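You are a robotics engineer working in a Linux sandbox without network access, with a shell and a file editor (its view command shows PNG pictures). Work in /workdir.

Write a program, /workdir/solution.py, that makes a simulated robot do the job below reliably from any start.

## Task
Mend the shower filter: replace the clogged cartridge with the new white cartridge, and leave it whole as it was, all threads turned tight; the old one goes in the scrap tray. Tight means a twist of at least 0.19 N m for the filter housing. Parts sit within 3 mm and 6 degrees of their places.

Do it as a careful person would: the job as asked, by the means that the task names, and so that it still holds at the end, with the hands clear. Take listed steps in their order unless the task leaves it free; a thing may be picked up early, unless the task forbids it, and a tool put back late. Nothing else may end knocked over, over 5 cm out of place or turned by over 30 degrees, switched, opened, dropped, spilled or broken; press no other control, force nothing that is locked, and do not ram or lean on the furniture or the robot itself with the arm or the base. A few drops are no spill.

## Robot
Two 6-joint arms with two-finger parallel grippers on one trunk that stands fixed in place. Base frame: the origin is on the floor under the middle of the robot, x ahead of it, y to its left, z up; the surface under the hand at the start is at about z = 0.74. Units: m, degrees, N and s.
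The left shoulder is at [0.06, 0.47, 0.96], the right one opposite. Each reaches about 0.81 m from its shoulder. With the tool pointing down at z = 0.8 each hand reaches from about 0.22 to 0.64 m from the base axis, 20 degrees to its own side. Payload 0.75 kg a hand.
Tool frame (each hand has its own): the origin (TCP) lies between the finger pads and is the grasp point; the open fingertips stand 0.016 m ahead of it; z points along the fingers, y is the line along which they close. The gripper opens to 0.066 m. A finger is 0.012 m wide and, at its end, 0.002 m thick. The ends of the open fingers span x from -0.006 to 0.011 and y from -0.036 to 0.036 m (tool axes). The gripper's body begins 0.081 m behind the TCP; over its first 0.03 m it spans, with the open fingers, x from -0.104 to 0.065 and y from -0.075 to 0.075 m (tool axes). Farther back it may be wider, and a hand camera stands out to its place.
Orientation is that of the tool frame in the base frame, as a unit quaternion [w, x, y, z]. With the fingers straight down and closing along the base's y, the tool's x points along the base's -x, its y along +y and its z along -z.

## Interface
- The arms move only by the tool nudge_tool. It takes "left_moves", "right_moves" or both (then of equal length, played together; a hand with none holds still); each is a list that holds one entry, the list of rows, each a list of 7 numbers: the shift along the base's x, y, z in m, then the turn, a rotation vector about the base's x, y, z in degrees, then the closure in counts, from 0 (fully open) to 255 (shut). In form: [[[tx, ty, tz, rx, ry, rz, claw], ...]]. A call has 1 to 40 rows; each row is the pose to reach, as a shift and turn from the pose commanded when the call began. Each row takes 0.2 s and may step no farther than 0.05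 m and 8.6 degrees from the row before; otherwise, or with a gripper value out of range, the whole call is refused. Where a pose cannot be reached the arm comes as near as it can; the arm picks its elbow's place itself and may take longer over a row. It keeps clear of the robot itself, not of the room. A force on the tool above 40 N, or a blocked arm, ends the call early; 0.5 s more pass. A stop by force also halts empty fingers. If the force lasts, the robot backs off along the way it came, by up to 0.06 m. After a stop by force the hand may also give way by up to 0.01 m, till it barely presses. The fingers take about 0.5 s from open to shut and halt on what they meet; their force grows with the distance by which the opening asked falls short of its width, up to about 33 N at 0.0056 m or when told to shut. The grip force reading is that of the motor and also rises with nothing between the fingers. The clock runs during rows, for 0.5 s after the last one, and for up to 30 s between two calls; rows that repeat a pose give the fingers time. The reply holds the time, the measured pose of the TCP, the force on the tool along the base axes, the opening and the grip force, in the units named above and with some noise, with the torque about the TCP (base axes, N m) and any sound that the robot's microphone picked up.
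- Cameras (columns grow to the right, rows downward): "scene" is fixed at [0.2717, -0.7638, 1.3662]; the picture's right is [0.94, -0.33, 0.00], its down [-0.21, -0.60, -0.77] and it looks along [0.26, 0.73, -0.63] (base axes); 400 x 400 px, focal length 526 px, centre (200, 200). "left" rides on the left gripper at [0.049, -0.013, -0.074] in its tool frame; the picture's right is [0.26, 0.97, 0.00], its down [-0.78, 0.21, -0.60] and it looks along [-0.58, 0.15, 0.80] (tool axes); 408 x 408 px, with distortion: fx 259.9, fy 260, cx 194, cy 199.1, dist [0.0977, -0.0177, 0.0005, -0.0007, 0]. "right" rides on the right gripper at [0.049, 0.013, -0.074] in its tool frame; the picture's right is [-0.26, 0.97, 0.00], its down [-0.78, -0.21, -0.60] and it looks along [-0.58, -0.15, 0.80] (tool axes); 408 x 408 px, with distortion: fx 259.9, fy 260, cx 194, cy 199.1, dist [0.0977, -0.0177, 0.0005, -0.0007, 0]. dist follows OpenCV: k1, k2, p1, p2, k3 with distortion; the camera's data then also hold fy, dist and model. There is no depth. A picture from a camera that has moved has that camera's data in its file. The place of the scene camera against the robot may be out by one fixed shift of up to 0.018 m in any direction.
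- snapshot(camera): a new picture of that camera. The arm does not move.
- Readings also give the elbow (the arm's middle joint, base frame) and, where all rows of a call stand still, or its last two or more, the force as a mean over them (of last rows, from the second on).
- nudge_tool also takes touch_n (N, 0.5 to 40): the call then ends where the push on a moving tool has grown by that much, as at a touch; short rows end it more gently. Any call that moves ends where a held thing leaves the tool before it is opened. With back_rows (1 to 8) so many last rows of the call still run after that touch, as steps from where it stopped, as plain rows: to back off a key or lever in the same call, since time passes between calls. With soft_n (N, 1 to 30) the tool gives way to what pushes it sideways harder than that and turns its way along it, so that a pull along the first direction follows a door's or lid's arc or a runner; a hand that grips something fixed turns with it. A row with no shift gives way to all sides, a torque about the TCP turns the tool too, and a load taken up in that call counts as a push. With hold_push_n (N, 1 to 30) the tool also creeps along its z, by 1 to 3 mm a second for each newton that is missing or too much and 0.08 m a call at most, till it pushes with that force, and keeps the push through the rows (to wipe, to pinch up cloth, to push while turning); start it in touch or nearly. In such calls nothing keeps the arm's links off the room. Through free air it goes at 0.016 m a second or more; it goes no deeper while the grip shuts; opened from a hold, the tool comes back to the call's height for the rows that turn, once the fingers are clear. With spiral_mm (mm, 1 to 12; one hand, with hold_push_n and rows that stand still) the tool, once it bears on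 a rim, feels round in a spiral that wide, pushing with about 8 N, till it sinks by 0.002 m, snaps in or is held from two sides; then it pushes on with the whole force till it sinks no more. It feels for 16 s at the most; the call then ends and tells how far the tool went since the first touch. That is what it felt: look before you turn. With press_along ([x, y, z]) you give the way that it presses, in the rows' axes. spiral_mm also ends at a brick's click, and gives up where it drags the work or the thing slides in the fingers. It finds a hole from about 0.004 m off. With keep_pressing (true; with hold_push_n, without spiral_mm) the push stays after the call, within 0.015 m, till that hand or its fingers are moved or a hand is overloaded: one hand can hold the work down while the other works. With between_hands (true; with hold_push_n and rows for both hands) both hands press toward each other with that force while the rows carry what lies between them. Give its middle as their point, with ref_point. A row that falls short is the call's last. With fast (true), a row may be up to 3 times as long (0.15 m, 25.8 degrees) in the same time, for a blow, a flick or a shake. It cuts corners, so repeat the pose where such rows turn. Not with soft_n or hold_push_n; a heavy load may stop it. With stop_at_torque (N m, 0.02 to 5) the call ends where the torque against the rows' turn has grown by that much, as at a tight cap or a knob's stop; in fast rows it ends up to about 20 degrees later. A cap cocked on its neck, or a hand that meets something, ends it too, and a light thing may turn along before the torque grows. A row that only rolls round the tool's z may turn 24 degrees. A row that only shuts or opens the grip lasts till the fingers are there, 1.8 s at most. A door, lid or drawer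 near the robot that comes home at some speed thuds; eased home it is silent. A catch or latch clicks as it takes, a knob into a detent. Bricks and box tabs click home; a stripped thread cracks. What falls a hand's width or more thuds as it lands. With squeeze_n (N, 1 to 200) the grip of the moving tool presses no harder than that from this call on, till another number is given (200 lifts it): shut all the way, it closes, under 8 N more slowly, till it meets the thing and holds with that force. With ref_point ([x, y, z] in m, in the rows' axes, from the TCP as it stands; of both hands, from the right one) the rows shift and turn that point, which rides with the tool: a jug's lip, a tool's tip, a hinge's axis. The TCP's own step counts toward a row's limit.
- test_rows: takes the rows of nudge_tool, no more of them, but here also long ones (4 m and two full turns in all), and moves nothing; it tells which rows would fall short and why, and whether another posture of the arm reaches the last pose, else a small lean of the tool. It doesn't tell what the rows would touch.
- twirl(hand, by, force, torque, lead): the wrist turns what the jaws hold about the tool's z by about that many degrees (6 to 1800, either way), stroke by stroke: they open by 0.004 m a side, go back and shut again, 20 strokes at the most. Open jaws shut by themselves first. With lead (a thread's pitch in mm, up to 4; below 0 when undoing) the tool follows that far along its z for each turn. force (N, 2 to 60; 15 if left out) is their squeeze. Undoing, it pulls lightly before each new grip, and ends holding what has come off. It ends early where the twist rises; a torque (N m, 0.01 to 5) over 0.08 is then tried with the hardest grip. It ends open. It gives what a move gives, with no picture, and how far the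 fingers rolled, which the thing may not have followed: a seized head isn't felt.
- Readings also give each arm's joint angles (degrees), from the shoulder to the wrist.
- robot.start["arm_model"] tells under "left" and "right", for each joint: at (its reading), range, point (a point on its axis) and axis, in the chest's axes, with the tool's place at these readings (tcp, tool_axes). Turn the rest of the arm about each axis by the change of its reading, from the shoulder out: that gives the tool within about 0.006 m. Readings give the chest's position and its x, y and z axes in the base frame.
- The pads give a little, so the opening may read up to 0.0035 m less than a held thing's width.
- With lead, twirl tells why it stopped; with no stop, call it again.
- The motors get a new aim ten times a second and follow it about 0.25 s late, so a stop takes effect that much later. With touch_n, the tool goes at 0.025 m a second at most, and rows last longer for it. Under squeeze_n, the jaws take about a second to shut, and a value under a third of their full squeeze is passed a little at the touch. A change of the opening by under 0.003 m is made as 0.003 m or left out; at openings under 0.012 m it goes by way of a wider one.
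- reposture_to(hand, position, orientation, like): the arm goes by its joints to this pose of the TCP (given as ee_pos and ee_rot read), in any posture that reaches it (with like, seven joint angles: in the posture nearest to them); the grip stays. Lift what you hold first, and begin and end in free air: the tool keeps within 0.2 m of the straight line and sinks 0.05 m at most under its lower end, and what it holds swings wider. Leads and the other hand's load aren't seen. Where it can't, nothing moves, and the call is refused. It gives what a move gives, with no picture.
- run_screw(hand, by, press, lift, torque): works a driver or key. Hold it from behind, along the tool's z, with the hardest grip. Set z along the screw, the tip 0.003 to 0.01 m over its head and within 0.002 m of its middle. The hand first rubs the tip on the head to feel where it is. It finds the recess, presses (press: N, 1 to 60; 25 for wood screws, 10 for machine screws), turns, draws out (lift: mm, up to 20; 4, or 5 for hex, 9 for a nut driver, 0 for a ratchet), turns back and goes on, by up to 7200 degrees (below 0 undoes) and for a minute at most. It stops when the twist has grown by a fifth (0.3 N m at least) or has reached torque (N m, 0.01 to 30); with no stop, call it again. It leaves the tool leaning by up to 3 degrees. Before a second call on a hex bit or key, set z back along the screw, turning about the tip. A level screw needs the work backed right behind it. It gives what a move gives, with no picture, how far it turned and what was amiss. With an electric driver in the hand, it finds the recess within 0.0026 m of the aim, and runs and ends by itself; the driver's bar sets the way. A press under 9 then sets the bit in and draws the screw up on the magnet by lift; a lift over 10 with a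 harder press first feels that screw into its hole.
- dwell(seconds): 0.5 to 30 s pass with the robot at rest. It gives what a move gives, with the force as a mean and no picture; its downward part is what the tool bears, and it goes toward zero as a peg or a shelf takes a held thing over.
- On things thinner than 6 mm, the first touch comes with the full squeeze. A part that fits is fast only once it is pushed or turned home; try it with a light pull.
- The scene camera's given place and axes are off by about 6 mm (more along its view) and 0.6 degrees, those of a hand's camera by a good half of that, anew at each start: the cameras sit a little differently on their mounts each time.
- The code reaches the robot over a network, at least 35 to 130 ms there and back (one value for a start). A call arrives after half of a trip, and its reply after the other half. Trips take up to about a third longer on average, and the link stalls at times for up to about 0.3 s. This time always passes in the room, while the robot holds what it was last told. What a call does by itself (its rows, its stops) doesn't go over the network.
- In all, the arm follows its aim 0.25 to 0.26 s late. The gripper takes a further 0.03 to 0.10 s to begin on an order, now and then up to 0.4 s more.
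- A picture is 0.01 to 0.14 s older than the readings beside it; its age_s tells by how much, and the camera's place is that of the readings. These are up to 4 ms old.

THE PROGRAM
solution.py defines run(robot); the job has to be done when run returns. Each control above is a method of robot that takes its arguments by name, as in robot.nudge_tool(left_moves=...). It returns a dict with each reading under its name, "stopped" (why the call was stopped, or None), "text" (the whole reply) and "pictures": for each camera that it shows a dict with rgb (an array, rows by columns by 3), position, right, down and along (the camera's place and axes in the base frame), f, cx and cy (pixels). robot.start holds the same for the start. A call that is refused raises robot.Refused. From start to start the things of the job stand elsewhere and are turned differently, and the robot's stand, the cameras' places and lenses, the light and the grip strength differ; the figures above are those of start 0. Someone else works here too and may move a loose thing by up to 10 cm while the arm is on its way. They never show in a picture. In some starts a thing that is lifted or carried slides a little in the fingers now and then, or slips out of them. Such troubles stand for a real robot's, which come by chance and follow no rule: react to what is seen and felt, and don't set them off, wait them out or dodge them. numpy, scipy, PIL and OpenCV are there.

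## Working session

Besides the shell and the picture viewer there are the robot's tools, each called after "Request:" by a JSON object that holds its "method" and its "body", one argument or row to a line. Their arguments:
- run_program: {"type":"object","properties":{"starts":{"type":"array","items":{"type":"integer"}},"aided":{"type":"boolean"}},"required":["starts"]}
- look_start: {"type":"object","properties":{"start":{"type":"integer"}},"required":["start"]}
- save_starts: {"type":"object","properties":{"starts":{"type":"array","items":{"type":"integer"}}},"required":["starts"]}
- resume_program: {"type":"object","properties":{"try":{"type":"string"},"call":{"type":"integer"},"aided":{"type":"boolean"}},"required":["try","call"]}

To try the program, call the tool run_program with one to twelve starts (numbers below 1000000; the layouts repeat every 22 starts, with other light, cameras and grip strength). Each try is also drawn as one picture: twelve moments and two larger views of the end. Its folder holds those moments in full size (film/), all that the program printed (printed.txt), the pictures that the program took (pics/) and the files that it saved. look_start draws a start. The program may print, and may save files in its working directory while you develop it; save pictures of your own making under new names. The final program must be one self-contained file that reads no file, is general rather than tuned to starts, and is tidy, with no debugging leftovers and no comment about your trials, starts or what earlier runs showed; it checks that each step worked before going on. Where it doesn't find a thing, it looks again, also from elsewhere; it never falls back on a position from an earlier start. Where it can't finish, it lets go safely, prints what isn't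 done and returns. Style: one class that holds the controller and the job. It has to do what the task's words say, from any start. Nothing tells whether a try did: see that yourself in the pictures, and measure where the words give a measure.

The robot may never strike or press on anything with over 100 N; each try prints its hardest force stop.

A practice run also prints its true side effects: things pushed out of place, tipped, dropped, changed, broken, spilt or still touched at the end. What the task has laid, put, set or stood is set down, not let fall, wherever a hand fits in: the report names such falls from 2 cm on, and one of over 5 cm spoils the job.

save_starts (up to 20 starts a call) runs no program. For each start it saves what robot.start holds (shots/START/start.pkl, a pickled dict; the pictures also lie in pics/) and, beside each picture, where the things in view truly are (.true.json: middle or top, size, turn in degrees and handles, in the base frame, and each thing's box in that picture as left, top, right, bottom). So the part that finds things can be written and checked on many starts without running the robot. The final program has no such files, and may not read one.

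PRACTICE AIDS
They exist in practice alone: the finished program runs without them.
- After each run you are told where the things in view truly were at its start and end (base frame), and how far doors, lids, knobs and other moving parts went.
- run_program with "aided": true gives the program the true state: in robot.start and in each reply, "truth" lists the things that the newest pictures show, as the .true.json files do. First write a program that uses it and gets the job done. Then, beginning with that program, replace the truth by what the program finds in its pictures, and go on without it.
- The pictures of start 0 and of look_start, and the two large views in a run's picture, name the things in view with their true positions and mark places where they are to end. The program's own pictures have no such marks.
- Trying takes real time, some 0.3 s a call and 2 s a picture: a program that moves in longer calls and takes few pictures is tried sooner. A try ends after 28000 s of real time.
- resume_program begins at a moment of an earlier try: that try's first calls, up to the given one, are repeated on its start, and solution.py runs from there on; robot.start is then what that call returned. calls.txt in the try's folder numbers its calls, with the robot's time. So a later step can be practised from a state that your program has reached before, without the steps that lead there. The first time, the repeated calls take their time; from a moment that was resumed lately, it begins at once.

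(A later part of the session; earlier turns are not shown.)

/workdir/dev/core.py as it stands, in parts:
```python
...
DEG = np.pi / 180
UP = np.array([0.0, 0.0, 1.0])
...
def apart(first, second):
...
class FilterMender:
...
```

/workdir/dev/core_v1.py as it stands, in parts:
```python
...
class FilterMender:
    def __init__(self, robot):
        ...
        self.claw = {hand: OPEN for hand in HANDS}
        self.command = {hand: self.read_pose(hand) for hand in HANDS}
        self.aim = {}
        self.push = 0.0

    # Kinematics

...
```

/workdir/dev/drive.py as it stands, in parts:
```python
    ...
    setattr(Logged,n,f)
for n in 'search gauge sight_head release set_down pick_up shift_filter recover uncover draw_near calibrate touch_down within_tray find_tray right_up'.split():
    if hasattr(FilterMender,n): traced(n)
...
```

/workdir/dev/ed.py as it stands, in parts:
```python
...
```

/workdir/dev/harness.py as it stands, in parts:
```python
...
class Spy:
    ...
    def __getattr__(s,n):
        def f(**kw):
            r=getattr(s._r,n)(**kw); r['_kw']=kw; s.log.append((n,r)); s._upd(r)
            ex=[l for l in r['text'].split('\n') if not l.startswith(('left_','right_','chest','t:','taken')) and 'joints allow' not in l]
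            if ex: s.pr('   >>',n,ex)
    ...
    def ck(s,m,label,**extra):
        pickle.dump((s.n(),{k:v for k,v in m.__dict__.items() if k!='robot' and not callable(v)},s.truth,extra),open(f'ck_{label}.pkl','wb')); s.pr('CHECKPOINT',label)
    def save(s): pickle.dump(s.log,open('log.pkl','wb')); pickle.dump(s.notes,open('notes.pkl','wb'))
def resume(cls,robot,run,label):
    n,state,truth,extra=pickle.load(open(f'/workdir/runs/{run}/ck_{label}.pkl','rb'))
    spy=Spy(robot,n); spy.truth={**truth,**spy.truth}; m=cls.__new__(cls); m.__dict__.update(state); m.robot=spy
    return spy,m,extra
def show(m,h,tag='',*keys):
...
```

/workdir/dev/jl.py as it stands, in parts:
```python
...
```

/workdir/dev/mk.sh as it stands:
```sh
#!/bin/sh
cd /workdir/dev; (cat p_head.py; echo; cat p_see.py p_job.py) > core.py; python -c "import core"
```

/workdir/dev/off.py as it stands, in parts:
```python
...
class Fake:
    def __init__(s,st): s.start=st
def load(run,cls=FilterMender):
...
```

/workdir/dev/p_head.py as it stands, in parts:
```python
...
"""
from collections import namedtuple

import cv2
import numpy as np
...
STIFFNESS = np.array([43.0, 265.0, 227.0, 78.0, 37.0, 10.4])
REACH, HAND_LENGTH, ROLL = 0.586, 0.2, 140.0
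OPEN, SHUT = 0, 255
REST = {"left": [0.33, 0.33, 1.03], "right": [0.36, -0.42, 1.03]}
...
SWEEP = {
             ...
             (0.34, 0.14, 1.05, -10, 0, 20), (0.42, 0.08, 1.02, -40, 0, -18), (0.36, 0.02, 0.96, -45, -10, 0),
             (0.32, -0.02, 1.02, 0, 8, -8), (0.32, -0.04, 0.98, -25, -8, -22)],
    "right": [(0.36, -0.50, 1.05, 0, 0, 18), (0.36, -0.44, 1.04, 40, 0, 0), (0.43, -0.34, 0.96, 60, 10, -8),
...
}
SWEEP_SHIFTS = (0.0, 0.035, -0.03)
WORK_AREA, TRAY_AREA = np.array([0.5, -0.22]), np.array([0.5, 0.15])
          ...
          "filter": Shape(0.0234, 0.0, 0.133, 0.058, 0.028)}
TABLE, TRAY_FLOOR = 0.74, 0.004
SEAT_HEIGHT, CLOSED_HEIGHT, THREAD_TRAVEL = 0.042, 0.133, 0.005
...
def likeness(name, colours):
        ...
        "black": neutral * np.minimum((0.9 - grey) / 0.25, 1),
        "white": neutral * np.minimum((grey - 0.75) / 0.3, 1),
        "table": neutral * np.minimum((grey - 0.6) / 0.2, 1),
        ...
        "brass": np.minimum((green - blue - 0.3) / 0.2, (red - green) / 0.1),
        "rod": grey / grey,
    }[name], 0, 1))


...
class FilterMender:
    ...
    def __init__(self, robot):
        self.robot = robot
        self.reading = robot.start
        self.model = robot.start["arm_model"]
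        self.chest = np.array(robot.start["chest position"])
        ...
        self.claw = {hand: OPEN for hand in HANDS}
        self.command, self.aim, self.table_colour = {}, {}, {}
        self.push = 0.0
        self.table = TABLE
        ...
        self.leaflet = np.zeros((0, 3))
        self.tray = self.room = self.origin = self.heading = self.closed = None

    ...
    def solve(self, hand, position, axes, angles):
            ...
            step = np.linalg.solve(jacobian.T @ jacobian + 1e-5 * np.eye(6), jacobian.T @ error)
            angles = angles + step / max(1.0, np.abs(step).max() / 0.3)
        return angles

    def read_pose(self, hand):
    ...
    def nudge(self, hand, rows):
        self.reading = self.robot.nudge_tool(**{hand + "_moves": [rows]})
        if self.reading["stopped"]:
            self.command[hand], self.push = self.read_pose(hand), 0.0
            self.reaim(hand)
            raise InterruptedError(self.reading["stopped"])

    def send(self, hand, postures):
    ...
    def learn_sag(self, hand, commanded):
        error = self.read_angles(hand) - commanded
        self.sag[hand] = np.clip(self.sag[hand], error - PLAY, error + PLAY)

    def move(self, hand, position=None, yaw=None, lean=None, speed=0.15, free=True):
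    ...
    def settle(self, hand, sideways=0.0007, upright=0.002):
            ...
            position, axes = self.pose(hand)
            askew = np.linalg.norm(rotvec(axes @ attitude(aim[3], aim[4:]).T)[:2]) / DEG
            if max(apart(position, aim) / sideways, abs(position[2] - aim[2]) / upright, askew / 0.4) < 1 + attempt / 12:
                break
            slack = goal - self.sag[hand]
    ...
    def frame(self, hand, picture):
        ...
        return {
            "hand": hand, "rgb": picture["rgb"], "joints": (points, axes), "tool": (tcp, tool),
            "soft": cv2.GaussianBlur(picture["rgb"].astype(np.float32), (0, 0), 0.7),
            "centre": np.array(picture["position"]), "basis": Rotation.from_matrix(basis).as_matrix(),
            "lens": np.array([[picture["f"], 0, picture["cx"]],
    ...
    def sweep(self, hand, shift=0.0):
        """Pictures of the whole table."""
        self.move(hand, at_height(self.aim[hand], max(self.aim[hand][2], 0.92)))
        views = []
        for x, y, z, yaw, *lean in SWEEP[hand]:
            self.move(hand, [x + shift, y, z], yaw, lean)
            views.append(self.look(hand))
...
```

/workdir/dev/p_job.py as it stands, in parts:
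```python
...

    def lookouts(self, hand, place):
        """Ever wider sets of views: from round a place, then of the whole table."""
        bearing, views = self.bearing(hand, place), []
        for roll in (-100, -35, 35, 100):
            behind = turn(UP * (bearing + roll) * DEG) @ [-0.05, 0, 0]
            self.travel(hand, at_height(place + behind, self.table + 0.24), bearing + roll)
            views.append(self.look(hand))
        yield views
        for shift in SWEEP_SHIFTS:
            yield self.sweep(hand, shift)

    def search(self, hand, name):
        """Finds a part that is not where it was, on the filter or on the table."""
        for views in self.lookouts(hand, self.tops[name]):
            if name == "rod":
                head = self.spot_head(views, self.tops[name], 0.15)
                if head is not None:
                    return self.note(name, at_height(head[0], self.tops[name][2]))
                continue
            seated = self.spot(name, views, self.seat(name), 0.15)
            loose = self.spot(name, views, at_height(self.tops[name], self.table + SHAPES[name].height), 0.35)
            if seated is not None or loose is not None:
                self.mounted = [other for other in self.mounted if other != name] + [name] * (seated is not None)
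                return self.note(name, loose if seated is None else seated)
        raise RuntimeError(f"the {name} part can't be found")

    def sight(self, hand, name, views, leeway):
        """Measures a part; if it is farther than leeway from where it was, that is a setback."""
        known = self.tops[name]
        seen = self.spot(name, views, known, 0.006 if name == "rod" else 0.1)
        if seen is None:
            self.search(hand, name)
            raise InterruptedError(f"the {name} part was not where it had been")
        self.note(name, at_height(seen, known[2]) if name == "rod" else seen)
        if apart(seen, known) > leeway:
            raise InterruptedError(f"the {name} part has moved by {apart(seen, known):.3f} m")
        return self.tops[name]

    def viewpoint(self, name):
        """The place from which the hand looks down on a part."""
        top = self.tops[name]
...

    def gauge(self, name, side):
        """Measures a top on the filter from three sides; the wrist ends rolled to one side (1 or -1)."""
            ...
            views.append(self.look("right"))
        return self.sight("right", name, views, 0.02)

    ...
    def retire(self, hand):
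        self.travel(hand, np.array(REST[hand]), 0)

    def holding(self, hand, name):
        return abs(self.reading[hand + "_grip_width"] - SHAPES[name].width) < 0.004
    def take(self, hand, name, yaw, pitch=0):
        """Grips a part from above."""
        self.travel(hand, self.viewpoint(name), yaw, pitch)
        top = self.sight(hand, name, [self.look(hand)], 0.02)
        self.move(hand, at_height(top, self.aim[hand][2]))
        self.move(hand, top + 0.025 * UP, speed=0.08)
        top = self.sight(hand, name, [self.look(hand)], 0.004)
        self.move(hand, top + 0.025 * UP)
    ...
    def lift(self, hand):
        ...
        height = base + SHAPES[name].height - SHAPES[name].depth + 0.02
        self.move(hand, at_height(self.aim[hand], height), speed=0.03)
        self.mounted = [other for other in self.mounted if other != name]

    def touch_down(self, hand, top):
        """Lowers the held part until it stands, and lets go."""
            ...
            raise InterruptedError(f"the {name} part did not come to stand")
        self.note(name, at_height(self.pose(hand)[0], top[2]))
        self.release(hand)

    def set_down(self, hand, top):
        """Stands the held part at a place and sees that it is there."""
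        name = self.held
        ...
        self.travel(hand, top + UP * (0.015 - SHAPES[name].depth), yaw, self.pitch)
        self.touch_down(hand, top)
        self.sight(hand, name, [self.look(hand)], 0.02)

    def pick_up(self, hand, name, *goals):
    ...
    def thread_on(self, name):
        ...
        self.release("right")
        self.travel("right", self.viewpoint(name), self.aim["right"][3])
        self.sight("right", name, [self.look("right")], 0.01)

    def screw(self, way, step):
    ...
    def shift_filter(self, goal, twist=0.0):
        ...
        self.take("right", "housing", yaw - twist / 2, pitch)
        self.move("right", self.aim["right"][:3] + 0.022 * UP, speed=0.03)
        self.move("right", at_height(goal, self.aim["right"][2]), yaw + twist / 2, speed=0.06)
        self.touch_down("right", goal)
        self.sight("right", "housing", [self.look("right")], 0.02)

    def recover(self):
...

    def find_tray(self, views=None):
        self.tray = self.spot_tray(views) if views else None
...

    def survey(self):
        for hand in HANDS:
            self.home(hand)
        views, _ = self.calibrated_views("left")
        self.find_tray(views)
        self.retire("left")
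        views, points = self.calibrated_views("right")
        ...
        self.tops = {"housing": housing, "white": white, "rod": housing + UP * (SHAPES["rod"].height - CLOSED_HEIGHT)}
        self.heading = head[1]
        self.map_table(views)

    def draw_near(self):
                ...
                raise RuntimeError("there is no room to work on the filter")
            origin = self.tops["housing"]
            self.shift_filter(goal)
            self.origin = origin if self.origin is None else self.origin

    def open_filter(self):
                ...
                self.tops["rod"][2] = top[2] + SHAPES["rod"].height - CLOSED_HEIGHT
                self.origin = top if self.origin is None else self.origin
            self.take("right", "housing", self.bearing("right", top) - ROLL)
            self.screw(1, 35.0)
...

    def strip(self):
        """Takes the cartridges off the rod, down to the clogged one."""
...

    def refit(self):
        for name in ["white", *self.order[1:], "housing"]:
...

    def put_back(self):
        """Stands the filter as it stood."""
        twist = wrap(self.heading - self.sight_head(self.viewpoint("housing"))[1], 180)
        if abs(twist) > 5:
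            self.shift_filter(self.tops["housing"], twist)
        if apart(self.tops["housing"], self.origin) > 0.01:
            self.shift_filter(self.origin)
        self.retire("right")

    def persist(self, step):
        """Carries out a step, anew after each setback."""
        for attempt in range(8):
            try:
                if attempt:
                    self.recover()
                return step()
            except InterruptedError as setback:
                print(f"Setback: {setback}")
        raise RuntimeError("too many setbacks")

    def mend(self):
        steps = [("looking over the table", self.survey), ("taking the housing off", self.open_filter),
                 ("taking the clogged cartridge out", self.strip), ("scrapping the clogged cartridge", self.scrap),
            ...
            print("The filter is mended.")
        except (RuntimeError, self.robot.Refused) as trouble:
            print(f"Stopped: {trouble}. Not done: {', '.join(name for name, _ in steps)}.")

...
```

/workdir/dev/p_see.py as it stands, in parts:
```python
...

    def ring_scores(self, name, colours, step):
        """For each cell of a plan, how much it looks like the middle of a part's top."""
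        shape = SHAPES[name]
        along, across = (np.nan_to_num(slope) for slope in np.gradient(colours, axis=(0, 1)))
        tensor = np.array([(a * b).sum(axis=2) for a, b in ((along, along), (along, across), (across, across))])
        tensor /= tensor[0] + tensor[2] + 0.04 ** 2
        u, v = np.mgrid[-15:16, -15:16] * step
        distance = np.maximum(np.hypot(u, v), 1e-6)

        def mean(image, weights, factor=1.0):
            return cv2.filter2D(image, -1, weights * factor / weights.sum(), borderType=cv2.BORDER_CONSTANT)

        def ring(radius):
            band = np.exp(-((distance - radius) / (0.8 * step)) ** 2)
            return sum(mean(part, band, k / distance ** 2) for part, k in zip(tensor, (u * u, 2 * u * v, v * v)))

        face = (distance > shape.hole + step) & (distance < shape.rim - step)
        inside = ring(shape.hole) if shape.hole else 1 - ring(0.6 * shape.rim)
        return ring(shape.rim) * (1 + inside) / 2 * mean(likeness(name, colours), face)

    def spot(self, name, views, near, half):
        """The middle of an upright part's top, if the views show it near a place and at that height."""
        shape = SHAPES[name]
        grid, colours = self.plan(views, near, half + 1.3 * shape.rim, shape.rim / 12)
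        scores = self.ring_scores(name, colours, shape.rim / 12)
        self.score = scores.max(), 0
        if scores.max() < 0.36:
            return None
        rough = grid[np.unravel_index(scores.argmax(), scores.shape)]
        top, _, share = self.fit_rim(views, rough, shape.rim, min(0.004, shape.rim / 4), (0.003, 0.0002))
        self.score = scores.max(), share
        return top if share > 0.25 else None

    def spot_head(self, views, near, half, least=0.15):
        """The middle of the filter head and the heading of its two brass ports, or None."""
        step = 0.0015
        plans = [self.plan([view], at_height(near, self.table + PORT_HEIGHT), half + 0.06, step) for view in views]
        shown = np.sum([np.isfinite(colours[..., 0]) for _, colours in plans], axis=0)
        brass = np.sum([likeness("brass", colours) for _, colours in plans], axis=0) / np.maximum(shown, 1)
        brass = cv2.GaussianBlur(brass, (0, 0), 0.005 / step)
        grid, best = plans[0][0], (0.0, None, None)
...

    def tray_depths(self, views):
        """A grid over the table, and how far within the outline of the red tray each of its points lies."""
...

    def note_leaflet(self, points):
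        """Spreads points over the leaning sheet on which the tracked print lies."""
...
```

View /workdir/dev/v.png

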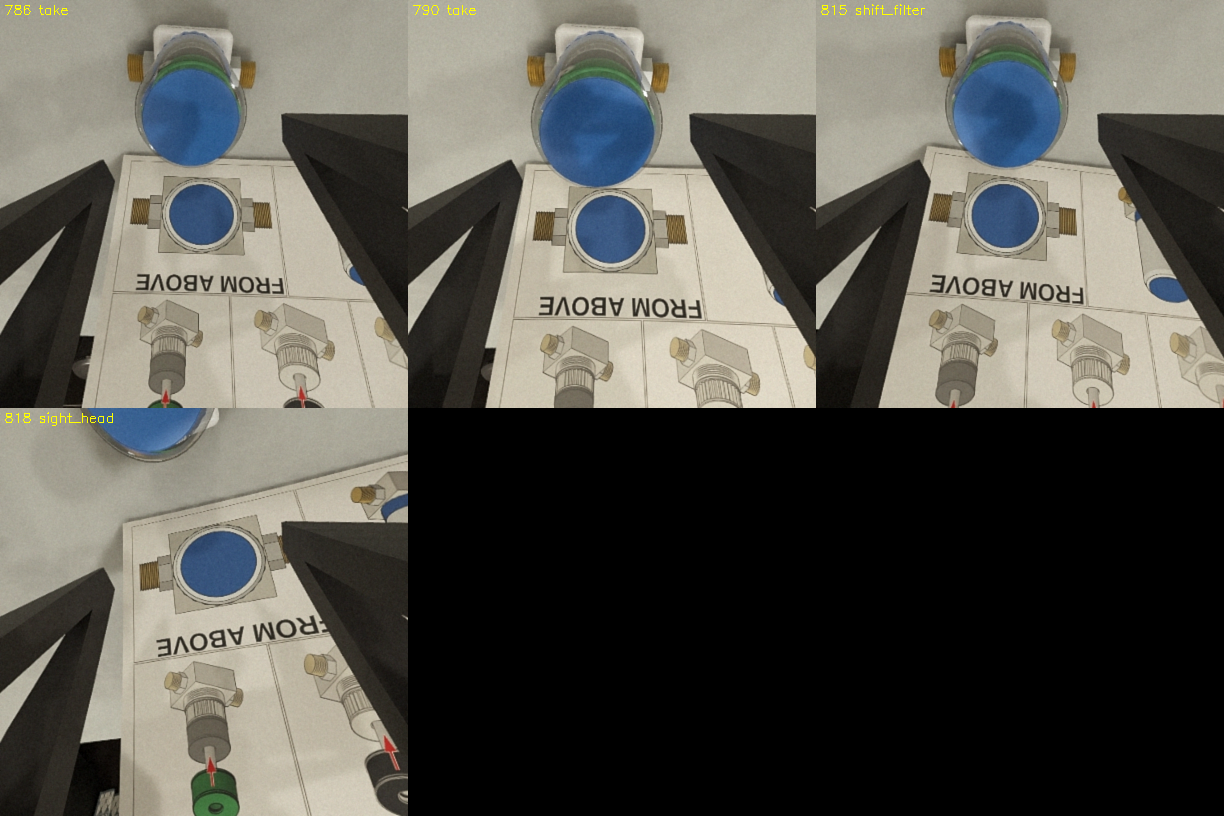

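```bash
cd /workdir/dev && ls ../runs/020_start26 ../runs/020_start26/film | head -40; python - <<'E'
import pickle,glob,numpy as np
for r in sorted(glob.glob('/workdir/runs/0[12][09]_*')):
    if '010_' in r: continue
    log=pickle.load(open(r+'/log.pkl','rb')); last={}
    for k,(n,x) in enumerate(log):
        if 'left_ee_pos' in x: cur=x
        for t in x.get('truth',[]):
            if 'centre' not in t: continue
            c=np.array(t['centre'])
            if t['name'] in last:
                k0,c0=last[t['name']]
                d=np.linalg.norm(c-c0)
                shut=any(y.get(h+'_grip_width',.066)<.062 for _,y in log[k0:k+1] for h in('left','right'))
                if d>0.012 and not shut: print(r[-11:],t['name'],k0,k,c0,c,round(d,3),t['tilt'],'L',cur['left_ee_pos'],'R',cur['right_ee_pos'])
            last[t['name']]=(k,c)
E
```

```text
../runs/020_start26:
calls.txt
ck_0.pkl
ck_233.pkl
ck_325.pkl
ck_344.pkl
ck_59.pkl
ck_end.pkl
dbg.txt
film
film.png
log.pkl
notes.pkl
pics
printed.txt
solution.py

../runs/020_start26/film:
00_0s.png
01_26s.png
02_56s.png
03_92s.png
04_117s.png
05_149s.png
06_188s.png
07_236s.png
08_296s.png
09_391s.png
10_486s.png
11_596s.png
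020_start26 clogged cartridge 328 329 [ 0.43  -0.002  0.752] [ 0.512 -0.008  0.752] 0.082 0 L [0.4306, -0.0369, 0.8015] R [0.3641, -0.4238, 1.0378]
020_start26 scrap tray 410 411 [0.484 0.211 0.751] [0.549 0.132 0.751] 0.102 0 L [0.4354, 0.2022, 0.7805] R [0.3656, -0.4251, 1.0434]
020_start30 filter housing 330 331 [ 0.265 -0.147  0.791] [ 0.262 -0.16   0.791] 0.013 0 L [0.271, -0.0846, 0.8373] R [0.3629, -0.4313, 1.0334]
020_start32 scrap tray 412 413 [0.374 0.097 0.751] [0.356 0.202 0.751] 0.107 0 L [0.2466, 0.1297, 0.7608] R [0.363, -0.4174, 1.0433]
020_start32 scrap tray 510 511 [0.356 0.202 0.751] [0.353 0.215 0.751] 0.013 0 L [0.3206, 0.2024, 0.8754] R [0.3641, -0.4176, 1.0419]
020_start35 clogged cartridge 388 389 [ 0.279 -0.018  0.752] [ 0.291 -0.022  0.752] 0.013 0 L [0.2722, 0.0161, 0.7613] R [0.3584, -0.4177, 1.0423]
```

```bash
cd /workdir/dev && cat > shoves.py <<'E'
import pickle,glob,sys,numpy as np
for r in sorted(sum([glob.glob(f'/workdir/runs/{a}_*') for a in sys.argv[1:]],[])):
    try: log=pickle.load(open(r+'/log.pkl','rb'))
    except Exception: continue
    last={}
    for k,(n,x) in enumerate(log):
        if 'left_ee_pos' in x: cur=x
        for t in x.get('truth',[]):
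            if 'centre' not in t: continue
            c=np.array(t['centre'])
            if t['name'] in last:
                k0,c0=last[t['name']]
                d=np.linalg.norm(c-c0)
                near=any(y.get(h+'_grip_width',.066)<.062 and min(np.linalg.norm((y[h+'_ee_pos']-q)[:2]) for q in (c,c0))<.04 for _,y in log[k0:k+1] for h in('left','right'))
                if d>0.012 and not near: print(r[14:],t['name'],k0,k,c0,c,round(d,3),t['tilt'],'L',cur['left_ee_pos'],'R',cur['right_ee_pos'])
            last[t['name']]=(k,c)
E
python shoves.py 012 013 014 015 016 017 018 019 020; awk '$1>=325 && $1<=345' ../runs/020_start26/dbg.txt | cut -c1-200; python jl.py 020_start26 left 326 331 | tr -d '\n' | sed 's/\] \[\]/]\n/g' | cut -c1-260
```

```text
013_start22 filter head 43 44 [ 0.556 -0.311  0.801] [ 0.615 -0.292  0.797] 0.062 59 L [0.3288, 0.3317, 1.0371] R [0.5674, -0.3111, 0.8395]
013_start22 black cartridge 43 44 [ 0.557 -0.311  0.819] [ 0.631 -0.289  0.806] 0.078 59 L [0.3288, 0.3317, 1.0371] R [0.5674, -0.3111, 0.8395]
013_start22 green cartridge 43 44 [ 0.557 -0.311  0.844] [ 0.652 -0.284  0.819] 0.102 59 L [0.3288, 0.3317, 1.0371] R [0.5674, -0.3111, 0.8395]
013_start22 filter housing 43 44 [ 0.556 -0.311  0.824] [ 0.634 -0.288  0.809] 0.083 59 L [0.3288, 0.3317, 1.0371] R [0.5674, -0.3111, 0.8395]
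013_start22 clogged cartridge 43 44 [ 0.557 -0.311  0.794] [ 0.61  -0.293  0.793] 0.056 59 L [0.3288, 0.3317, 1.0371] R [0.5674, -0.3111, 0.8395]
013_start22 filter head 44 45 [ 0.615 -0.292  0.797] [ 0.639 -0.287  0.77 ] 0.036 90 L [0.3288, 0.3317, 1.0371] R [0.5687, -0.3114, 0.8395]
013_start22 black cartridge 44 45 [ 0.631 -0.289  0.806] [ 0.668 -0.281  0.769] 0.053 90 L [0.3288, 0.3317, 1.0371] R [0.5687, -0.3114, 0.8395]
013_start22 green cartridge 44 45 [ 0.652 -0.284  0.819] [ 0.693 -0.276  0.769] 0.065 90 L [0.3288, 0.3317, 1.0371] R [0.5687, -0.3114, 0.8395]
013_start22 filter housing 44 45 [ 0.634 -0.288  0.809] [ 0.661 -0.282  0.77 ] 0.048 90 L [0.3288, 0.3317, 1.0371] R [0.5687, -0.3114, 0.8395]
013_start22 clogged cartridge 44 45 [ 0.61  -0.293  0.793] [ 0.643 -0.286  0.769] 0.041 90 L [0.3288, 0.3317, 1.0371] R [0.5687, -0.3114, 0.8395]
013_start22 leaflet 44 45 [ 0.777 -0.095  0.873] [ 0.793 -0.089  0.873] 0.017 0 L [0.3288, 0.3317, 1.0371] R [0.5687, -0.3114, 0.8395]
020_start26 clogged cartridge 328 329 [ 0.43  -0.002  0.752] [ 0.512 -0.008  0.752] 0.082 0 L [0.4306, -0.0369, 0.8015] R [0.3641, -0.4238, 1.0378]
020_start26 scrap tray 410 411 [0.484 0.211 0.751] [0.549 0.132 0.751] 0.102 0 L [0.4354, 0.2022, 0.7805] R [0.3656, -0.4251, 1.0434]
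020_start30 filter housing 330 331 [ 0.265 -0.147  0.791] [ 0.262 -0.16   0.791] 0.013 0 L [0.271, -0.0846, 0.8373] R [0.3629, -0.4313, 1.0334]
020_start32 scrap tray 412 413 [0.374 0.097 0.751] [0.356 0.202 0.751] 0.107 0 L [0.2466, 0.1297, 0.7608] R [0.363, -0.4174, 1.0433]
020_start32 scrap tray 510 511 [0.356 0.202 0.751] [0.353 0.215 0.751] 0.013 0 L [0.3206, 0.2024, 0.8754] R [0.3641, -0.4176, 1.0419]
020_start35 clogged cartridge 388 389 [ 0.279 -0.018  0.752] [ 0.291 -0.022  0.752] 0.013 0 L [0.2722, 0.0161, 0.7613] R [0.3584, -0.4177, 1.0423]
325     spot clogged 1 [420.7   2.7 765.7] [0.79 0.89] err [-9.3  4.7  0.7]
325 CHECKPOINT 325
325 scrap
327  pick_up left clogged [503.6 222.6 769. ]
327   take left clogged -52.330 10
331      spot clogged 1 None [0.02 0.  ] 
331    search left clogged
344       spot clogged 4 None [0.22 0.  ] 
344       spot clogged 4 [532.2   4.1 773.6] [0.71 0.83] err [20.2 12.1  8.6]
344    !! take InterruptedError the clogged part was not where it had been
344   !! pick_up InterruptedError the clogged part was not where it had been
344  !! scrap InterruptedError the clogged part was not where it had been
344 PRINT Setback: the clogged part was not where it had been
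344 recover
344 CHECKPOINT 344
344 scrap
345  find_tray
326 nudge 0  [0.4355, 0.2682, 1.1604] [27.3, 20.4, 0.0, 41.9, 2.2, 117.6, 14.3] [0.1, 0.4, -0.1]
327 nudge 0  [0.4355, 0.2682, 1.1604] [27.3, 20.4, 0.0, 41.9, 2.2, 117.6, 14.3] [-1.5, -0.1, 0.0]
328 nudge 16 [-1.4000e-02 -2.9800e-01 -2.7500e-01 -6.9850e+00 -5.4840e+00 -3.9362e+01  0.0000e+00] [0.4179, -0.0212, 0.8759] [52.4, 56.8, 0.0, 33.4, 4.8, 83.0, -1.2] [-6.0, 6.9, -0.8]
329 nudge 6 [ 0.013 -0.014 -0.076  0.779  0.191  1.724  0.   ] [0.4306, -0.0369, 0.8015] [52.4, 71.5, 0.0, 18.4, 4.4, 83.1, 0.2] [4.8, -5.2, 0.3]
330 nudge 1 [-0.021  0.035  0.004  0.395 -0.772  0.718  0.   ] [0.4085, -0.0028, 0.8003] [52.4, 53.9, 0.0, 53.5, 4.0, 65.8, -0.5] [6.3, -8.9, -2.7]
```

```bash
cd /workdir/dev && cat > t4.py <<'E'
from off import *
import glob
NAMES={'housing':'filter housing','rod':'filter head','white':'white cartridge','black':'black cartridge','green':'green cartridge','clogged':'clogged cartridge'}
out={}
for r in sorted(glob.glob('/workdir/runs/020_*')+glob.glob('/workdir/runs/019_*')):
    run=r[14:]; log=pickle.load(open(r+'/log.pkl','rb')); m=FilterMender(Fake(log[0][1])); m.__dict__.update(pickle.load(open(r+'/ck_end.pkl','rb'))[1]); m.held=None
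    for v in notes(run):
        if not v['tag'].startswith(('take','set_down','thread_on','uncover','offset')): continue
        for name,t in v['tops'].items():
            if name in('rod',): continue
            p=v['pose'][0]+UP*SHAPES[name].depth if v['held']==name else t
            if apart(p,v['pose'][0])>.012 or (name in v['mounted'][:-1]): continue
            a=np.arange(0,360,20)*DEG; pts=np.array([p+rr*np.c_[np.cos(a),np.sin(a),0*a] for rr in(.012,.016,.02)])
            c=np.nanmean(m.sample(v,m.unhidden(v),pts).reshape(-1,3),0)
            out.setdefault((name,v['held']==name),[]).append(np.r_[c.mean(),c/c.mean()])
for k,x in sorted(out.items()):
    x=np.array(x); print(k,len(x),np.nanpercentile(x,[0,5,50,95,100],axis=0).T.round(2).tolist())
E
python t4.py 2>&1 | grep -v Warn
```

```text
('black', False) 70 [[0.22, 0.3, 0.5, 0.68, 0.71], [0.82, 0.86, 1.01, 1.03, 1.05], [0.99, 0.99, 0.99, 1.21, 1.29], [0.89, 0.93, 1.0, 1.01, 1.02]]
('black', True) 7 [[0.38, 0.38, 0.4, 0.56, 0.59], [1.0, 1.0, 1.02, 1.02, 1.02], [0.99, 0.99, 0.99, 0.99, 1.0], [0.99, 0.99, 0.99, 1.0, 1.01]]
('clogged', False) 100 [[0.45, 0.5, 0.75, 0.9, 0.94], [0.99, 1.13, 1.19, 1.28, 1.35], [0.99, 1.0, 1.0, 1.02, 1.02], [0.65, 0.71, 0.81, 0.87, 1.0]]
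('green', False) 70 [[0.47, 0.53, 0.76, 0.92, 0.97], [0.75, 0.77, 0.84, 0.91, 0.92], [1.11, 1.13, 1.24, 1.36, 1.4], [0.84, 0.87, 0.93, 0.96, 0.98]]
('green', True) 7 [[0.62, 0.62, 0.66, 0.74, 0.75], [0.79, 0.8, 0.83, 0.87, 0.87], [1.19, 1.19, 1.25, 1.3, 1.3], [0.9, 0.9, 0.91, 0.94, 0.94]]
('housing', False) 222 [[0.5, 0.65, 0.75, 0.87, 1.06], [0.5, 0.55, 0.61, 0.75, 0.99], [0.92, 0.93, 0.95, 0.97, 1.0], [1.01, 1.3, 1.44, 1.51, 1.58]]
('housing', True) 7 [[0.54, 0.54, 0.56, 0.65, 0.67], [0.58, 0.6, 0.63, 0.72, 0.74], [0.92, 0.92, 0.93, 0.93, 0.93], [1.33, 1.34, 1.44, 1.47, 1.48]]
('white', False) 54 [[0.68, 0.74, 1.23, 1.39, 1.41], [0.98, 0.98, 0.99, 1.0, 1.01], [0.99, 0.99, 0.99, 1.0, 1.0], [0.99, 1.0, 1.02, 1.02, 1.03]]
('white', True) 15 [[0.82, 0.83, 0.95, 1.18, 1.2], [1.0, 1.0, 1.02, 1.02, 1.02], [0.99, 0.99, 1.0, 1.0, 1.0], [0.98, 0.98, 0.99, 1.01, 1.01]]
```

```bash
cd /workdir/dev
python - <<'E'
from ed import *
edit('p_head.py',
("REACH, HAND_LENGTH, ROLL = 0.586, 0.2, 140.0\n","MOST_SAG, LEAST_ELBOW = 4.0 * DEG, 22.0 * DEG\nREACH, HAND_LENGTH, ROLL = 0.586, 0.2, 140.0\n"),
("(0.32, -0.02, 1.02, 0, 8, -8), (0.32, -0.04, 0.98, -25, -8, -22)],","(0.31, 0.03, 1.0, 0, 6, -14), (0.32, -0.04, 0.98, -25, -8, -22)],"),
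("SWEEP_SHIFTS = (0.0, 0.035, -0.03)","SWEEP_SHIFTS = (0.0, 0.04, 0.08)"),
("            angles = angles + step / max(1.0, np.abs(step).max() / 0.3)\n","            angles = angles + step / max(1.0, np.abs(step).max() / 0.3)\n            angles[2] = max(angles[2], LEAST_ELBOW)\n"),
("""        if self.reading["stopped"]:
            self.command[hand], self.push = self.read_pose(hand), 0.0
            self.reaim(hand)
            raise InterruptedError(self.reading["stopped"])
""","""        if self.reading["stopped"] or "out of reach" in self.reading["text"]:
            self.command[hand], self.push = self.read_pose(hand), 0.0
            self.reaim(hand)
            raise InterruptedError(self.reading["stopped"] or f"the {hand} hand fell short of its aim")
"""),
("np.clip(self.sag[hand], error - PLAY, error + PLAY)\n","np.clip(self.sag[hand], error - PLAY, error + PLAY).clip(-MOST_SAG, MOST_SAG)\n"),
("""            askew = np.linalg.norm(rotvec(axes @ attitude(aim[3], aim[4:]).T)[:2]) / DEG
            if max(apart(position, aim) / sideways, abs(position[2] - aim[2]) / upright, askew / 0.4) < 1 + attempt / 12:
""","""            askew = 0.1 * np.linalg.norm(rotvec(axes @ attitude(aim[3], aim[4:]).T)[:2])
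            if max(max(apart(position, aim), askew) / sideways, abs(position[2] - aim[2]) / upright) < 1 + attempt / 12:
"""),
("""        \"\"\"Pictures of the whole table.\"\"\"
""","""        \"\"\"Pictures of the whole table, shifted toward the hand's own side.\"\"\"
"""),
("self.move(hand, [x + shift, y, z], yaw, lean)","self.move(hand, [x, y + shift * np.sign(self.shoulder[hand][1]), z], yaw, lean)"),
('''"white": neutral * np.minimum((grey - 0.75) / 0.3, 1),''','''"white": neutral * np.minimum((grey - 0.65) / 0.35, 1),'''),
("self.tray = self.room =","self.tray = self.tray_depths = self.room ="),
("\"basis\": Rotation","\"basis\": Rotation"),
('''"hand": hand, "rgb": picture["rgb"],''','''"hand": hand, "rgb": picture["rgb"],'''),
)
between('p_see.py','    def ring_scores','    def spot_head','''    def ring_scores(self, name, colours, step):
        """For each cell of a plan, how much it looks like the middle of a part's top."""
        shape = SHAPES[name]
        along, across = (np.nan_to_num(slope) for slope in np.gradient(colours, axis=(0, 1)))
        tensor = np.array([(a * b).sum(axis=2) for a, b in ((along, along), (along, across), (across, across))])
        tensor /= tensor[0] + tensor[2] + 0.04 ** 2
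        u, v = np.mgrid[-15:16, -15:16] * step
        distance = np.maximum(np.hypot(u, v), 1e-6)

        def mean(image, weights, factor=1.0):
            return cv2.filter2D(image, -1, weights * factor / weights.sum(), borderType=cv2.BORDER_CONSTANT)

        def ring(radius):
            band = np.exp(-((distance - radius) / (0.8 * step)) ** 2)
            return sum(mean(part, band, k / distance ** 2) for part, k in zip(tensor, (u * u, 2 * u * v, v * v)))

        face = (distance > shape.hole + step) & (distance < shape.rim - step)
        inside = ring(shape.hole) if shape.hole else 1 - ring(0.6 * shape.rim)
        tint = 1.0 if name in ("rod", self.held) else mean(likeness(name, colours), face)
        return ring(shape.rim) * (1 + inside) / 2 * tint

    def likeliest(self, name, views, near, half):
        """The best score for a part's top near a place and at that height, and where it is."""
        step = SHAPES[name].rim / 12
        grid, colours = self.plan(views, near, half + 16 * step, step)
        scores = self.ring_scores(name, colours, step) * (np.abs(grid - near).max(axis=2) < half)
        return scores.max(), grid[np.unravel_index(scores.argmax(), scores.shape)]

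    def spot(self, name, views, near, half):
        """The middle of an upright part's top, if the views show it near a place and at that height."""
        rim = SHAPES[name].rim
        score, rough = self.likeliest(name, views, near, half)
        self.score = score, 0
        if score < 0.36:
            return None
        top, _, share = self.fit_rim(views, rough, rim, min(0.004, rim / 4), (0.003, 0.0002))
        self.score = score, share
        return top if share > 0.2 else None

''')
edit('p_head.py',('''        "rod": grey / grey,\n''',''))
between('p_see.py','    def tray_depths','    def note_leaflet','''    def tray_plan(self, views):
        """A plan of the tray's side of the table, at the height of its rim."""
        return self.plan(views, at_height(TRAY_AREA, TABLE + TRAY_RIM), 0.4, TRAY_STEP)

    def spot_tray(self, views):
        """Notes the red tray's outline and, for a cartridge's top, the place in its middle."""
        grid, colours = self.tray_plan(views)
        red = largest(binary_opening(likeness("tray", colours) > 0.5))
        inside = filled_hull(red.shape, np.argwhere(red))
        self.tray_depths = TRAY_STEP * (distance_transform_edt(inside) - distance_transform_edt(~inside))
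        if inside.any() and self.tray_depths.max() > 0.05:
            middle = grid[self.tray_depths > self.tray_depths.max() - 0.01].mean(axis=0)
            self.tray = at_height(middle, self.table + TRAY_FLOOR + CARTRIDGE.height)

    def check_tray(self, view):
        """It is a setback if a view does not show the tray within its noted outline."""
        grid, colours = self.tray_plan([view])
        red, bare = (binary_opening(likeness(name, colours) > 0.5, np.ones((3, 3))) for name in ("tray", "table"))
        red &= apart(grid, self.tray) < 0.2
        fitting = red & (self.tray_depths > 0)
        stray = red & (self.tray_depths < -0.015) | bare & (self.tray_depths > 0.015)
        self.score = fitting.sum(), stray.sum()
        if fitting.sum() < 100 + 3 * stray.sum():
            self.tray = None
            raise InterruptedError("the scrap tray has moved")

''')
edit('p_head.py',("TABLE, TRAY_FLOOR = 0.74, 0.004","TABLE, TRAY_FLOOR, TRAY_RIM, TRAY_STEP = 0.74, 0.004, 0.015, 0.003"))
E
./mk.sh; cat > t5.py <<'E'
from off import *
import glob
for r in sorted(glob.glob('/workdir/runs/020_*')+glob.glob('/workdir/runs/019_*')):
    run=r[14:]; log=pickle.load(open(r+'/log.pkl','rb')); m=FilterMender(Fake(log[0][1])); m.__dict__.update(pickle.load(open(r+'/ck_end.pkl','rb'))[1]); m.held=None
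    N=notes(run); m.tray=None; m.spot_tray([v for v in N if v['hand']=='left'][:8]); tray=m.tray; D=m.tray_depths; o=[]
    for v in [v for v in N if v['tag'].startswith('scrap')][:2]:
        oo=[]
        for sh in ((0,0),(10,0),(-10,0),(0,10),(0,-10),(20,0),(-20,0),(0,20),(0,-20)):
            m.tray=tray; m.tray_depths=np.roll(D,sh,(0,1))
            try: m.check_tray(v); ok='+'
            except InterruptedError: ok='-'
            oo.append(f'{ok}{m.score[0]}/{m.score[1]}')
        print(run,v['tag'],tray.round(3),N[7]['truth']['scrap tray']['centre'],D.max(),*oo)
E
python t5.py 2>&1 | grep -v Warn
```

```text
019_start22 scrap clogged [0.444 0.146 0.77 ] [0.454, 0.149, 0.751] 0.069 +1061/52 +1011/148 +840/175 +806/235 +917/192 -748/539 -543/381 -631/460 -726/505
019_start25 scrap clogged [0.442 0.218 0.766] [0.442, 0.216, 0.751] 0.0674166151627327 +1326/78 +1250/122 +1053/185 -1014/338 +1099/308 -795/401 -700/460 -723/792 -916/753
020_start24 scrap clogged [0.444 0.151 0.767] [0.44, 0.152, 0.751] 0.069 +947/3 -683/235 +794/123 +773/197 +758/174 -375/701 +736/208 -564/526 -596/414
020_start24 scrap  [0.444 0.151 0.767] [0.44, 0.152, 0.751] 0.069 +1070/78 -830/315 -719/323 +912/255 +923/242 -524/959 -632/458 -658/472 -782/317
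020_start27 scrap clogged [0.376 0.097 0.768] [0.379, 0.098, 0.751] 0.06606814663663572 +1233/0 +929/179 +1036/101 +1078/142 +946/146 -472/652 -848/289 -850/453 -596/472
020_start27 scrap  [0.376 0.097 0.768] [0.379, 0.098, 0.751] 0.06606814663663572 +1279/0 +1063/218 +882/164 +1084/75 +1035/184 -766/728 -580/517 -726/334 -806/497
020_start28 scrap clogged [0.465 0.151 0.767] [0.463, 0.157, 0.751] 0.06847627326307996 +1012/10 +856/118 -777/242 +858/93 +829/86 -487/549 -605/462 -669/493 -622/494
020_start28 scrap  [0.465 0.151 0.767] [0.463, 0.157, 0.751] 0.06847627326307996 +1206/0 +1134/115 -719/237 +903/129 +970/83 -876/604 -462/649 -530/549 -718/535
020_start29 scrap clogged [0.424 0.061 0.772] [0.422, 0.06, 0.751] 0.06847627326307996 +367/0 -248/167 -212/111 +279/14 +217/28 -140/447 -203/295 -225/287 -206/231
020_start29 scrap clogged [0.424 0.061 0.772] [0.422, 0.06, 0.751] 0.06847627326307996 +359/0 -233/170 -212/114 +265/15 +217/27 -132/454 -204/296 -211/294 -206/245
020_start30 scrap clogged [0.384 0.058 0.77 ] [0.382, 0.056, 0.751] 0.06627216610312357 +831/0 +624/167 +641/133 +803/48 +652/106 -362/501 -526/315 +646/169 -428/393
020_start31 scrap clogged [0.38  0.129 0.768] [0.392, 0.138, 0.751] 0.06640783086353597 +1340/0 +1077/134 +1134/99 +1099/184 +1054/180 -583/614 +933/271 -818/589 -695/527
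020_start31 scrap  [0.38  0.129 0.768] [0.392, 0.138, 0.751] 0.06640783086353597 +1241/0 +1060/152 -778/231 +959/141 +1041/142 -643/784 -623/536 -561/462 -865/310
020_start33 scrap clogged [0.54  0.267 0.766] [0.536, 0.272, 0.751] 0.06841052550594828 +1099/66 +889/54 +825/105 +935/230 -815/269 -607/372 -549/412 -753/681 -615/652
020_start33 scrap  [0.54  0.267 0.766] [0.536, 0.272, 0.751] 0.06841052550594828 +1113/0 +1062/86 +742/187 +854/68 +919/70 -703/680 -517/462 -643/439 -549/467
020_start34 scrap clogged [0.457 0.196 0.767] [0.467, 0.209, 0.751] 0.06906518659932803 +1324/12 +1051/232 +1127/152 +1149/193 +1048/166 -546/673 -936/304 -910/583 -775/518
020_start34 scrap  [0.457 0.196 0.767] [0.467, 0.209, 0.751] 0.06906518659932803 +1462/0 +1281/173 +1003/288 +1283/106 +1167/176 -921/791 -692/677 -895/428 -876/478
```

```bash
cd /workdir/dev && python - <<'E'
from ed import *
edit('p_see.py',("if fitting.sum() < 100 + 3 * stray.sum():","if fitting.sum() < 100 + 6 * stray.sum():"))
edit('p_head.py',("from collections import namedtuple\n","from collections import namedtuple\nfrom contextlib import suppress\n"),
("""        self.command, self.aim, self.table_colour = {}, {}, {}
""","""        self.command = {hand: self.read_pose(hand) for hand in HANDS}
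        self.aim, self.table_colour = {}, {}
        for hand in HANDS:
            self.reaim(hand)
"""))
between('p_job.py','    def lookouts','    def gauge','''    def lookouts(self, hand, place):
        """Ever wider sets of views: from round a place, then of the whole table."""
        place = at_height(place * max(1.0, 0.36 / apart(place, self.chest)), self.table + 0.24)
        bearing, views = self.bearing(hand, place), []
        for roll in (-100, -35, 35, 100):
            self.travel(hand, place + turn(UP * (bearing + roll) * DEG) @ [-0.05, 0, 0], bearing + roll)
            views.append(self.look(hand))
        yield views
        for shift in SWEEP_SHIFTS:
            yield self.sweep(hand, shift)

    def search(self, hand, name):
        """Finds a part that is not where it was, on the filter or on the table."""
        known = self.tops[name]
        for views in self.lookouts(hand, known):
            if name == "rod":
                head = self.spot_head(views, known, 0.15)
                if head is not None:
                    return self.note(name, at_height(head[0], known[2]))
                continue
            seated, on_rod = self.likeliest(name, views, self.seat(name), 0.15)
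            loose, on_table = self.likeliest(name, views, at_height(known, self.table + SHAPES[name].height), 0.35)
            top = self.spot(name, views, on_rod if seated > loose else on_table, 0.005)
            if top is not None:
                self.mounted = [other for other in self.mounted if other != name] + [name] * int(seated > loose)
                return self.note(name, top)
        raise RuntimeError(f"the {name} part can't be found")

    def sight(self, hand, name, views, leeway=np.inf):
        """Measures a part; it is a setback if it is not there, or has moved by more than the leeway."""
        known = self.tops[name]
        seen = self.spot(name, views, known, 0.012 if name == "rod" else 0.035)
        if seen is None:
            self.search(hand, name)
            raise InterruptedError(f"the {name} part was not where it had been")
        self.note(name, at_height(seen, known[2]) if name == "rod" else seen)
        if apart(seen, known) > leeway:
            raise InterruptedError(f"the {name} part has moved by {apart(seen, known):.3f} m")
        return self.tops[name]

    def viewpoint(self, name, yaw=0.0, pitch=0):
        """The place from which the fingers point at a part's top, clear of the rod."""
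        top, rod = self.tops[name], self.tops["rod"]
        height = max(0.05, rod[2] + 0.036 - top[2] if apart(top, rod) < 0.03 else 0)
        along = attitude(yaw, (0, -pitch))[:, 2]
        return top + height * along / along[2]

    def inspect(self, hand, name, yaw, pitch=0, leeway=np.inf):
        """Measures a part from its viewpoint."""
        self.travel(hand, self.viewpoint(name, yaw, pitch), yaw, pitch)
        return self.sight(hand, name, [self.look(hand)], leeway)

''')
edit('p_job.py',
('return self.sight("right", name, views, 0.02)','return self.sight("right", name, views)'),
("""        self.travel(hand, np.array(REST[hand]), 0)
""","""        self.travel(hand, np.array(REST[hand]), 0)
        self.home(hand)
"""),
("""        self.travel(hand, self.viewpoint(name), yaw, pitch)
        top = self.sight(hand, name, [self.look(hand)], 0.02)
        self.move(hand, at_height(top, self.aim[hand][2]))
        self.move(hand, top + 0.025 * UP, speed=0.08)
""","""        top = self.inspect(hand, name, yaw, pitch)
        self.move(hand, self.viewpoint(name, yaw, pitch))
        self.move(hand, top + 0.025 * UP, lean=(0, -pitch), speed=0.08)
"""),
("""        self.move(hand, at_height(self.aim[hand], height), speed=0.03)
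        self.mounted = [other for other in self.mounted if other != name]
""","""        self.move(hand, at_height(self.aim[hand], height), speed=0.03)
        self.mounted = [other for other in self.mounted if other != name]
        self.settle(hand, 0.005, 0.004)
"""),
("""        self.touch_down(hand, top)
        self.sight(hand, name, [self.look(hand)], 0.02)
""","""        self.touch_down(hand, top)
"""),
("""        \"\"\"Lowers the held part until it stands, and lets go.\"\"\"""","""        \"\"\"Lowers the held part until it stands, lets go, and sees that it is there.\"\"\""""),
("""        self.note(name, at_height(self.pose(hand)[0], top[2]))
        self.release(hand)
""","""        self.note(name, at_height(self.pose(hand)[0], top[2]))
        self.release(hand)
        self.sight(hand, name, [self.look(hand)], 0.02)
"""),
('"""Stands the held part at a place and sees that it is there."""','"""Stands the held part at a place."""'),
("""        self.travel("right", self.viewpoint(name), self.aim["right"][3])
        self.sight("right", name, [self.look("right")], 0.01)
""","""        self.inspect("right", name, self.aim["right"][3], leeway=0.01)
"""),
("""        self.move("right", self.aim["right"][:3] + 0.022 * UP, speed=0.03)
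""","""        self.move("right", self.aim["right"][:3] + 0.025 * UP, speed=0.03)
        self.settle("right", 0.005, 0.003)
"""),
("""        self.touch_down("right", goal)
        self.sight("right", "housing", [self.look("right")], 0.02)
""","""        self.touch_down("right", goal)
"""),
("""        self.heading = head[1]
""","""        self.origin, self.heading = housing, head[1]
"""),
("""            origin = self.tops["housing"]
            self.shift_filter(goal)
            self.origin = origin if self.origin is None else self.origin
""","""            self.shift_filter(goal)
"""),
("""                self.origin = top if self.origin is None else self.origin
""",""),
("""        views, _ = self.calibrated_views("left")
        self.find_tray(views)
""","""        self.spot_tray(self.calibrated_views("left")[0])
"""),
)
between('p_job.py','    def find_tray','    def survey','''    def find_tray(self):
        for shift in SWEEP_SHIFTS:
            if self.tray is None:
                self.spot_tray(self.sweep("left", shift))
        if self.tray is None:
            raise RuntimeError("the scrap tray can't be found")

''')
between('p_job.py','    def strip','    def refit','''    def lay_aside(self, name):
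        """The right hand parks a cartridge; the clogged one goes where the left hand gets it."""
        place = self.handover() if name == "clogged" else self.parking(name)
        if place is None:
            raise RuntimeError("there is no place that both hands reach")
        self.pick_up("right", name, place)
        self.set_down("right", place)

    def strip(self):
        """Takes the cartridges off the rod, down to the clogged one."""
        while "clogged" in self.mounted or "clogged" not in self.tops:
            if self.mounted[-1] is None:
                self.uncover()
            self.lay_aside(self.mounted[-1])

    def scrap(self):
        """The left hand takes the clogged cartridge to the tray."""
        if self.least_pitch("left", "clogged", self.tops["clogged"]) is None:
            self.retire("left")
            self.lay_aside("clogged")
        self.retire("right")
        self.find_tray()
        self.pick_up("left", "clogged", self.tray)
        yaw = self.stance("left", "clogged", self.tray, self.pitch)
        self.travel("left", self.tray - 0.1 * attitude(yaw, (0, -self.pitch))[:, 2], yaw, self.pitch)
        self.check_tray(self.look("left"))
        self.set_down("left", self.tray)
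        self.check_tray(self.look("left"))
        self.retire("left")
        del self.tops["clogged"]

''')
between('p_job.py','    def put_back','    def persist','''    def put_back(self):
        """Stands the filter as it stood."""
        self.inspect("right", "housing", self.bearing("right", self.tops["housing"]))
        twist = wrap(self.heading - self.sight_head(self.viewpoint("housing"))[1], 180)
        if abs(twist) > 12:
            self.shift_filter(self.tops["housing"], twist)
        if apart(self.tops["housing"], self.origin) > 0.02:
            self.shift_filter(self.origin)
        self.retire("right")

    def give_up(self):
        """Sets down what is still held, as well as can be, and takes the hands away."""
        with suppress(InterruptedError, *self.fatal):
            self.recover()
        for hand in HANDS:
            with suppress(InterruptedError, *self.fatal):
                if self.claw[hand] == SHUT:
                    self.lower(hand, self.table)
                    self.release(hand)
                self.retire(hand)

''')
edit('p_job.py',("""        except (RuntimeError, self.robot.Refused) as trouble:
""","""        except self.fatal as trouble:
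            self.give_up()
"""))
edit('p_head.py',("        self.reading = robot.start\n","        self.fatal = RuntimeError, ValueError, robot.Refused\n        self.reading = robot.start\n"))
edit('harness.py',("if k!='robot' and","if k not in('robot','fatal') and"),("m.robot=spy\n","m.robot=spy; m.fatal=RuntimeError,ValueError,robot.Refused\n"),("'chest','t:','taken')","'chest','t:','taken','stops so far')"))
edit('off.py',("    def __init__(s,st): s.start=st","    Refused=OSError\n    def __init__(s,st): s.start=st"))
edit('drive.py',("touch_down within_tray find_tray","touch_down check_tray find_tray"))
E
./mk.sh; python - <<'E'
from off import *
log=pickle.load(open('/workdir/runs/020_start24/log.pkl','rb')); m=FilterMender(Fake(log[0][1]))
for h in HANDS:
    print([round(np.linalg.norm(np.array([x,y,z])-HAND_LENGTH*attitude(yaw,lean)[:,2]-m.shoulder[h]),3) for x,y,z,yaw,*lean in SWEEP[h]])
E
```

```text
[np.float64(0.498), np.float64(0.489), np.float64(0.386), np.float64(0.561), np.float64(0.532), np.float64(0.57), np.float64(0.554), np.float64(0.538)]
[np.float64(0.459), np.float64(0.411), np.float64(0.442), np.float64(0.32), np.float64(0.499), np.float64(0.46), np.float64(0.462), np.float64(0.583), np.float64(0.58), np.float64(0.51)]
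```

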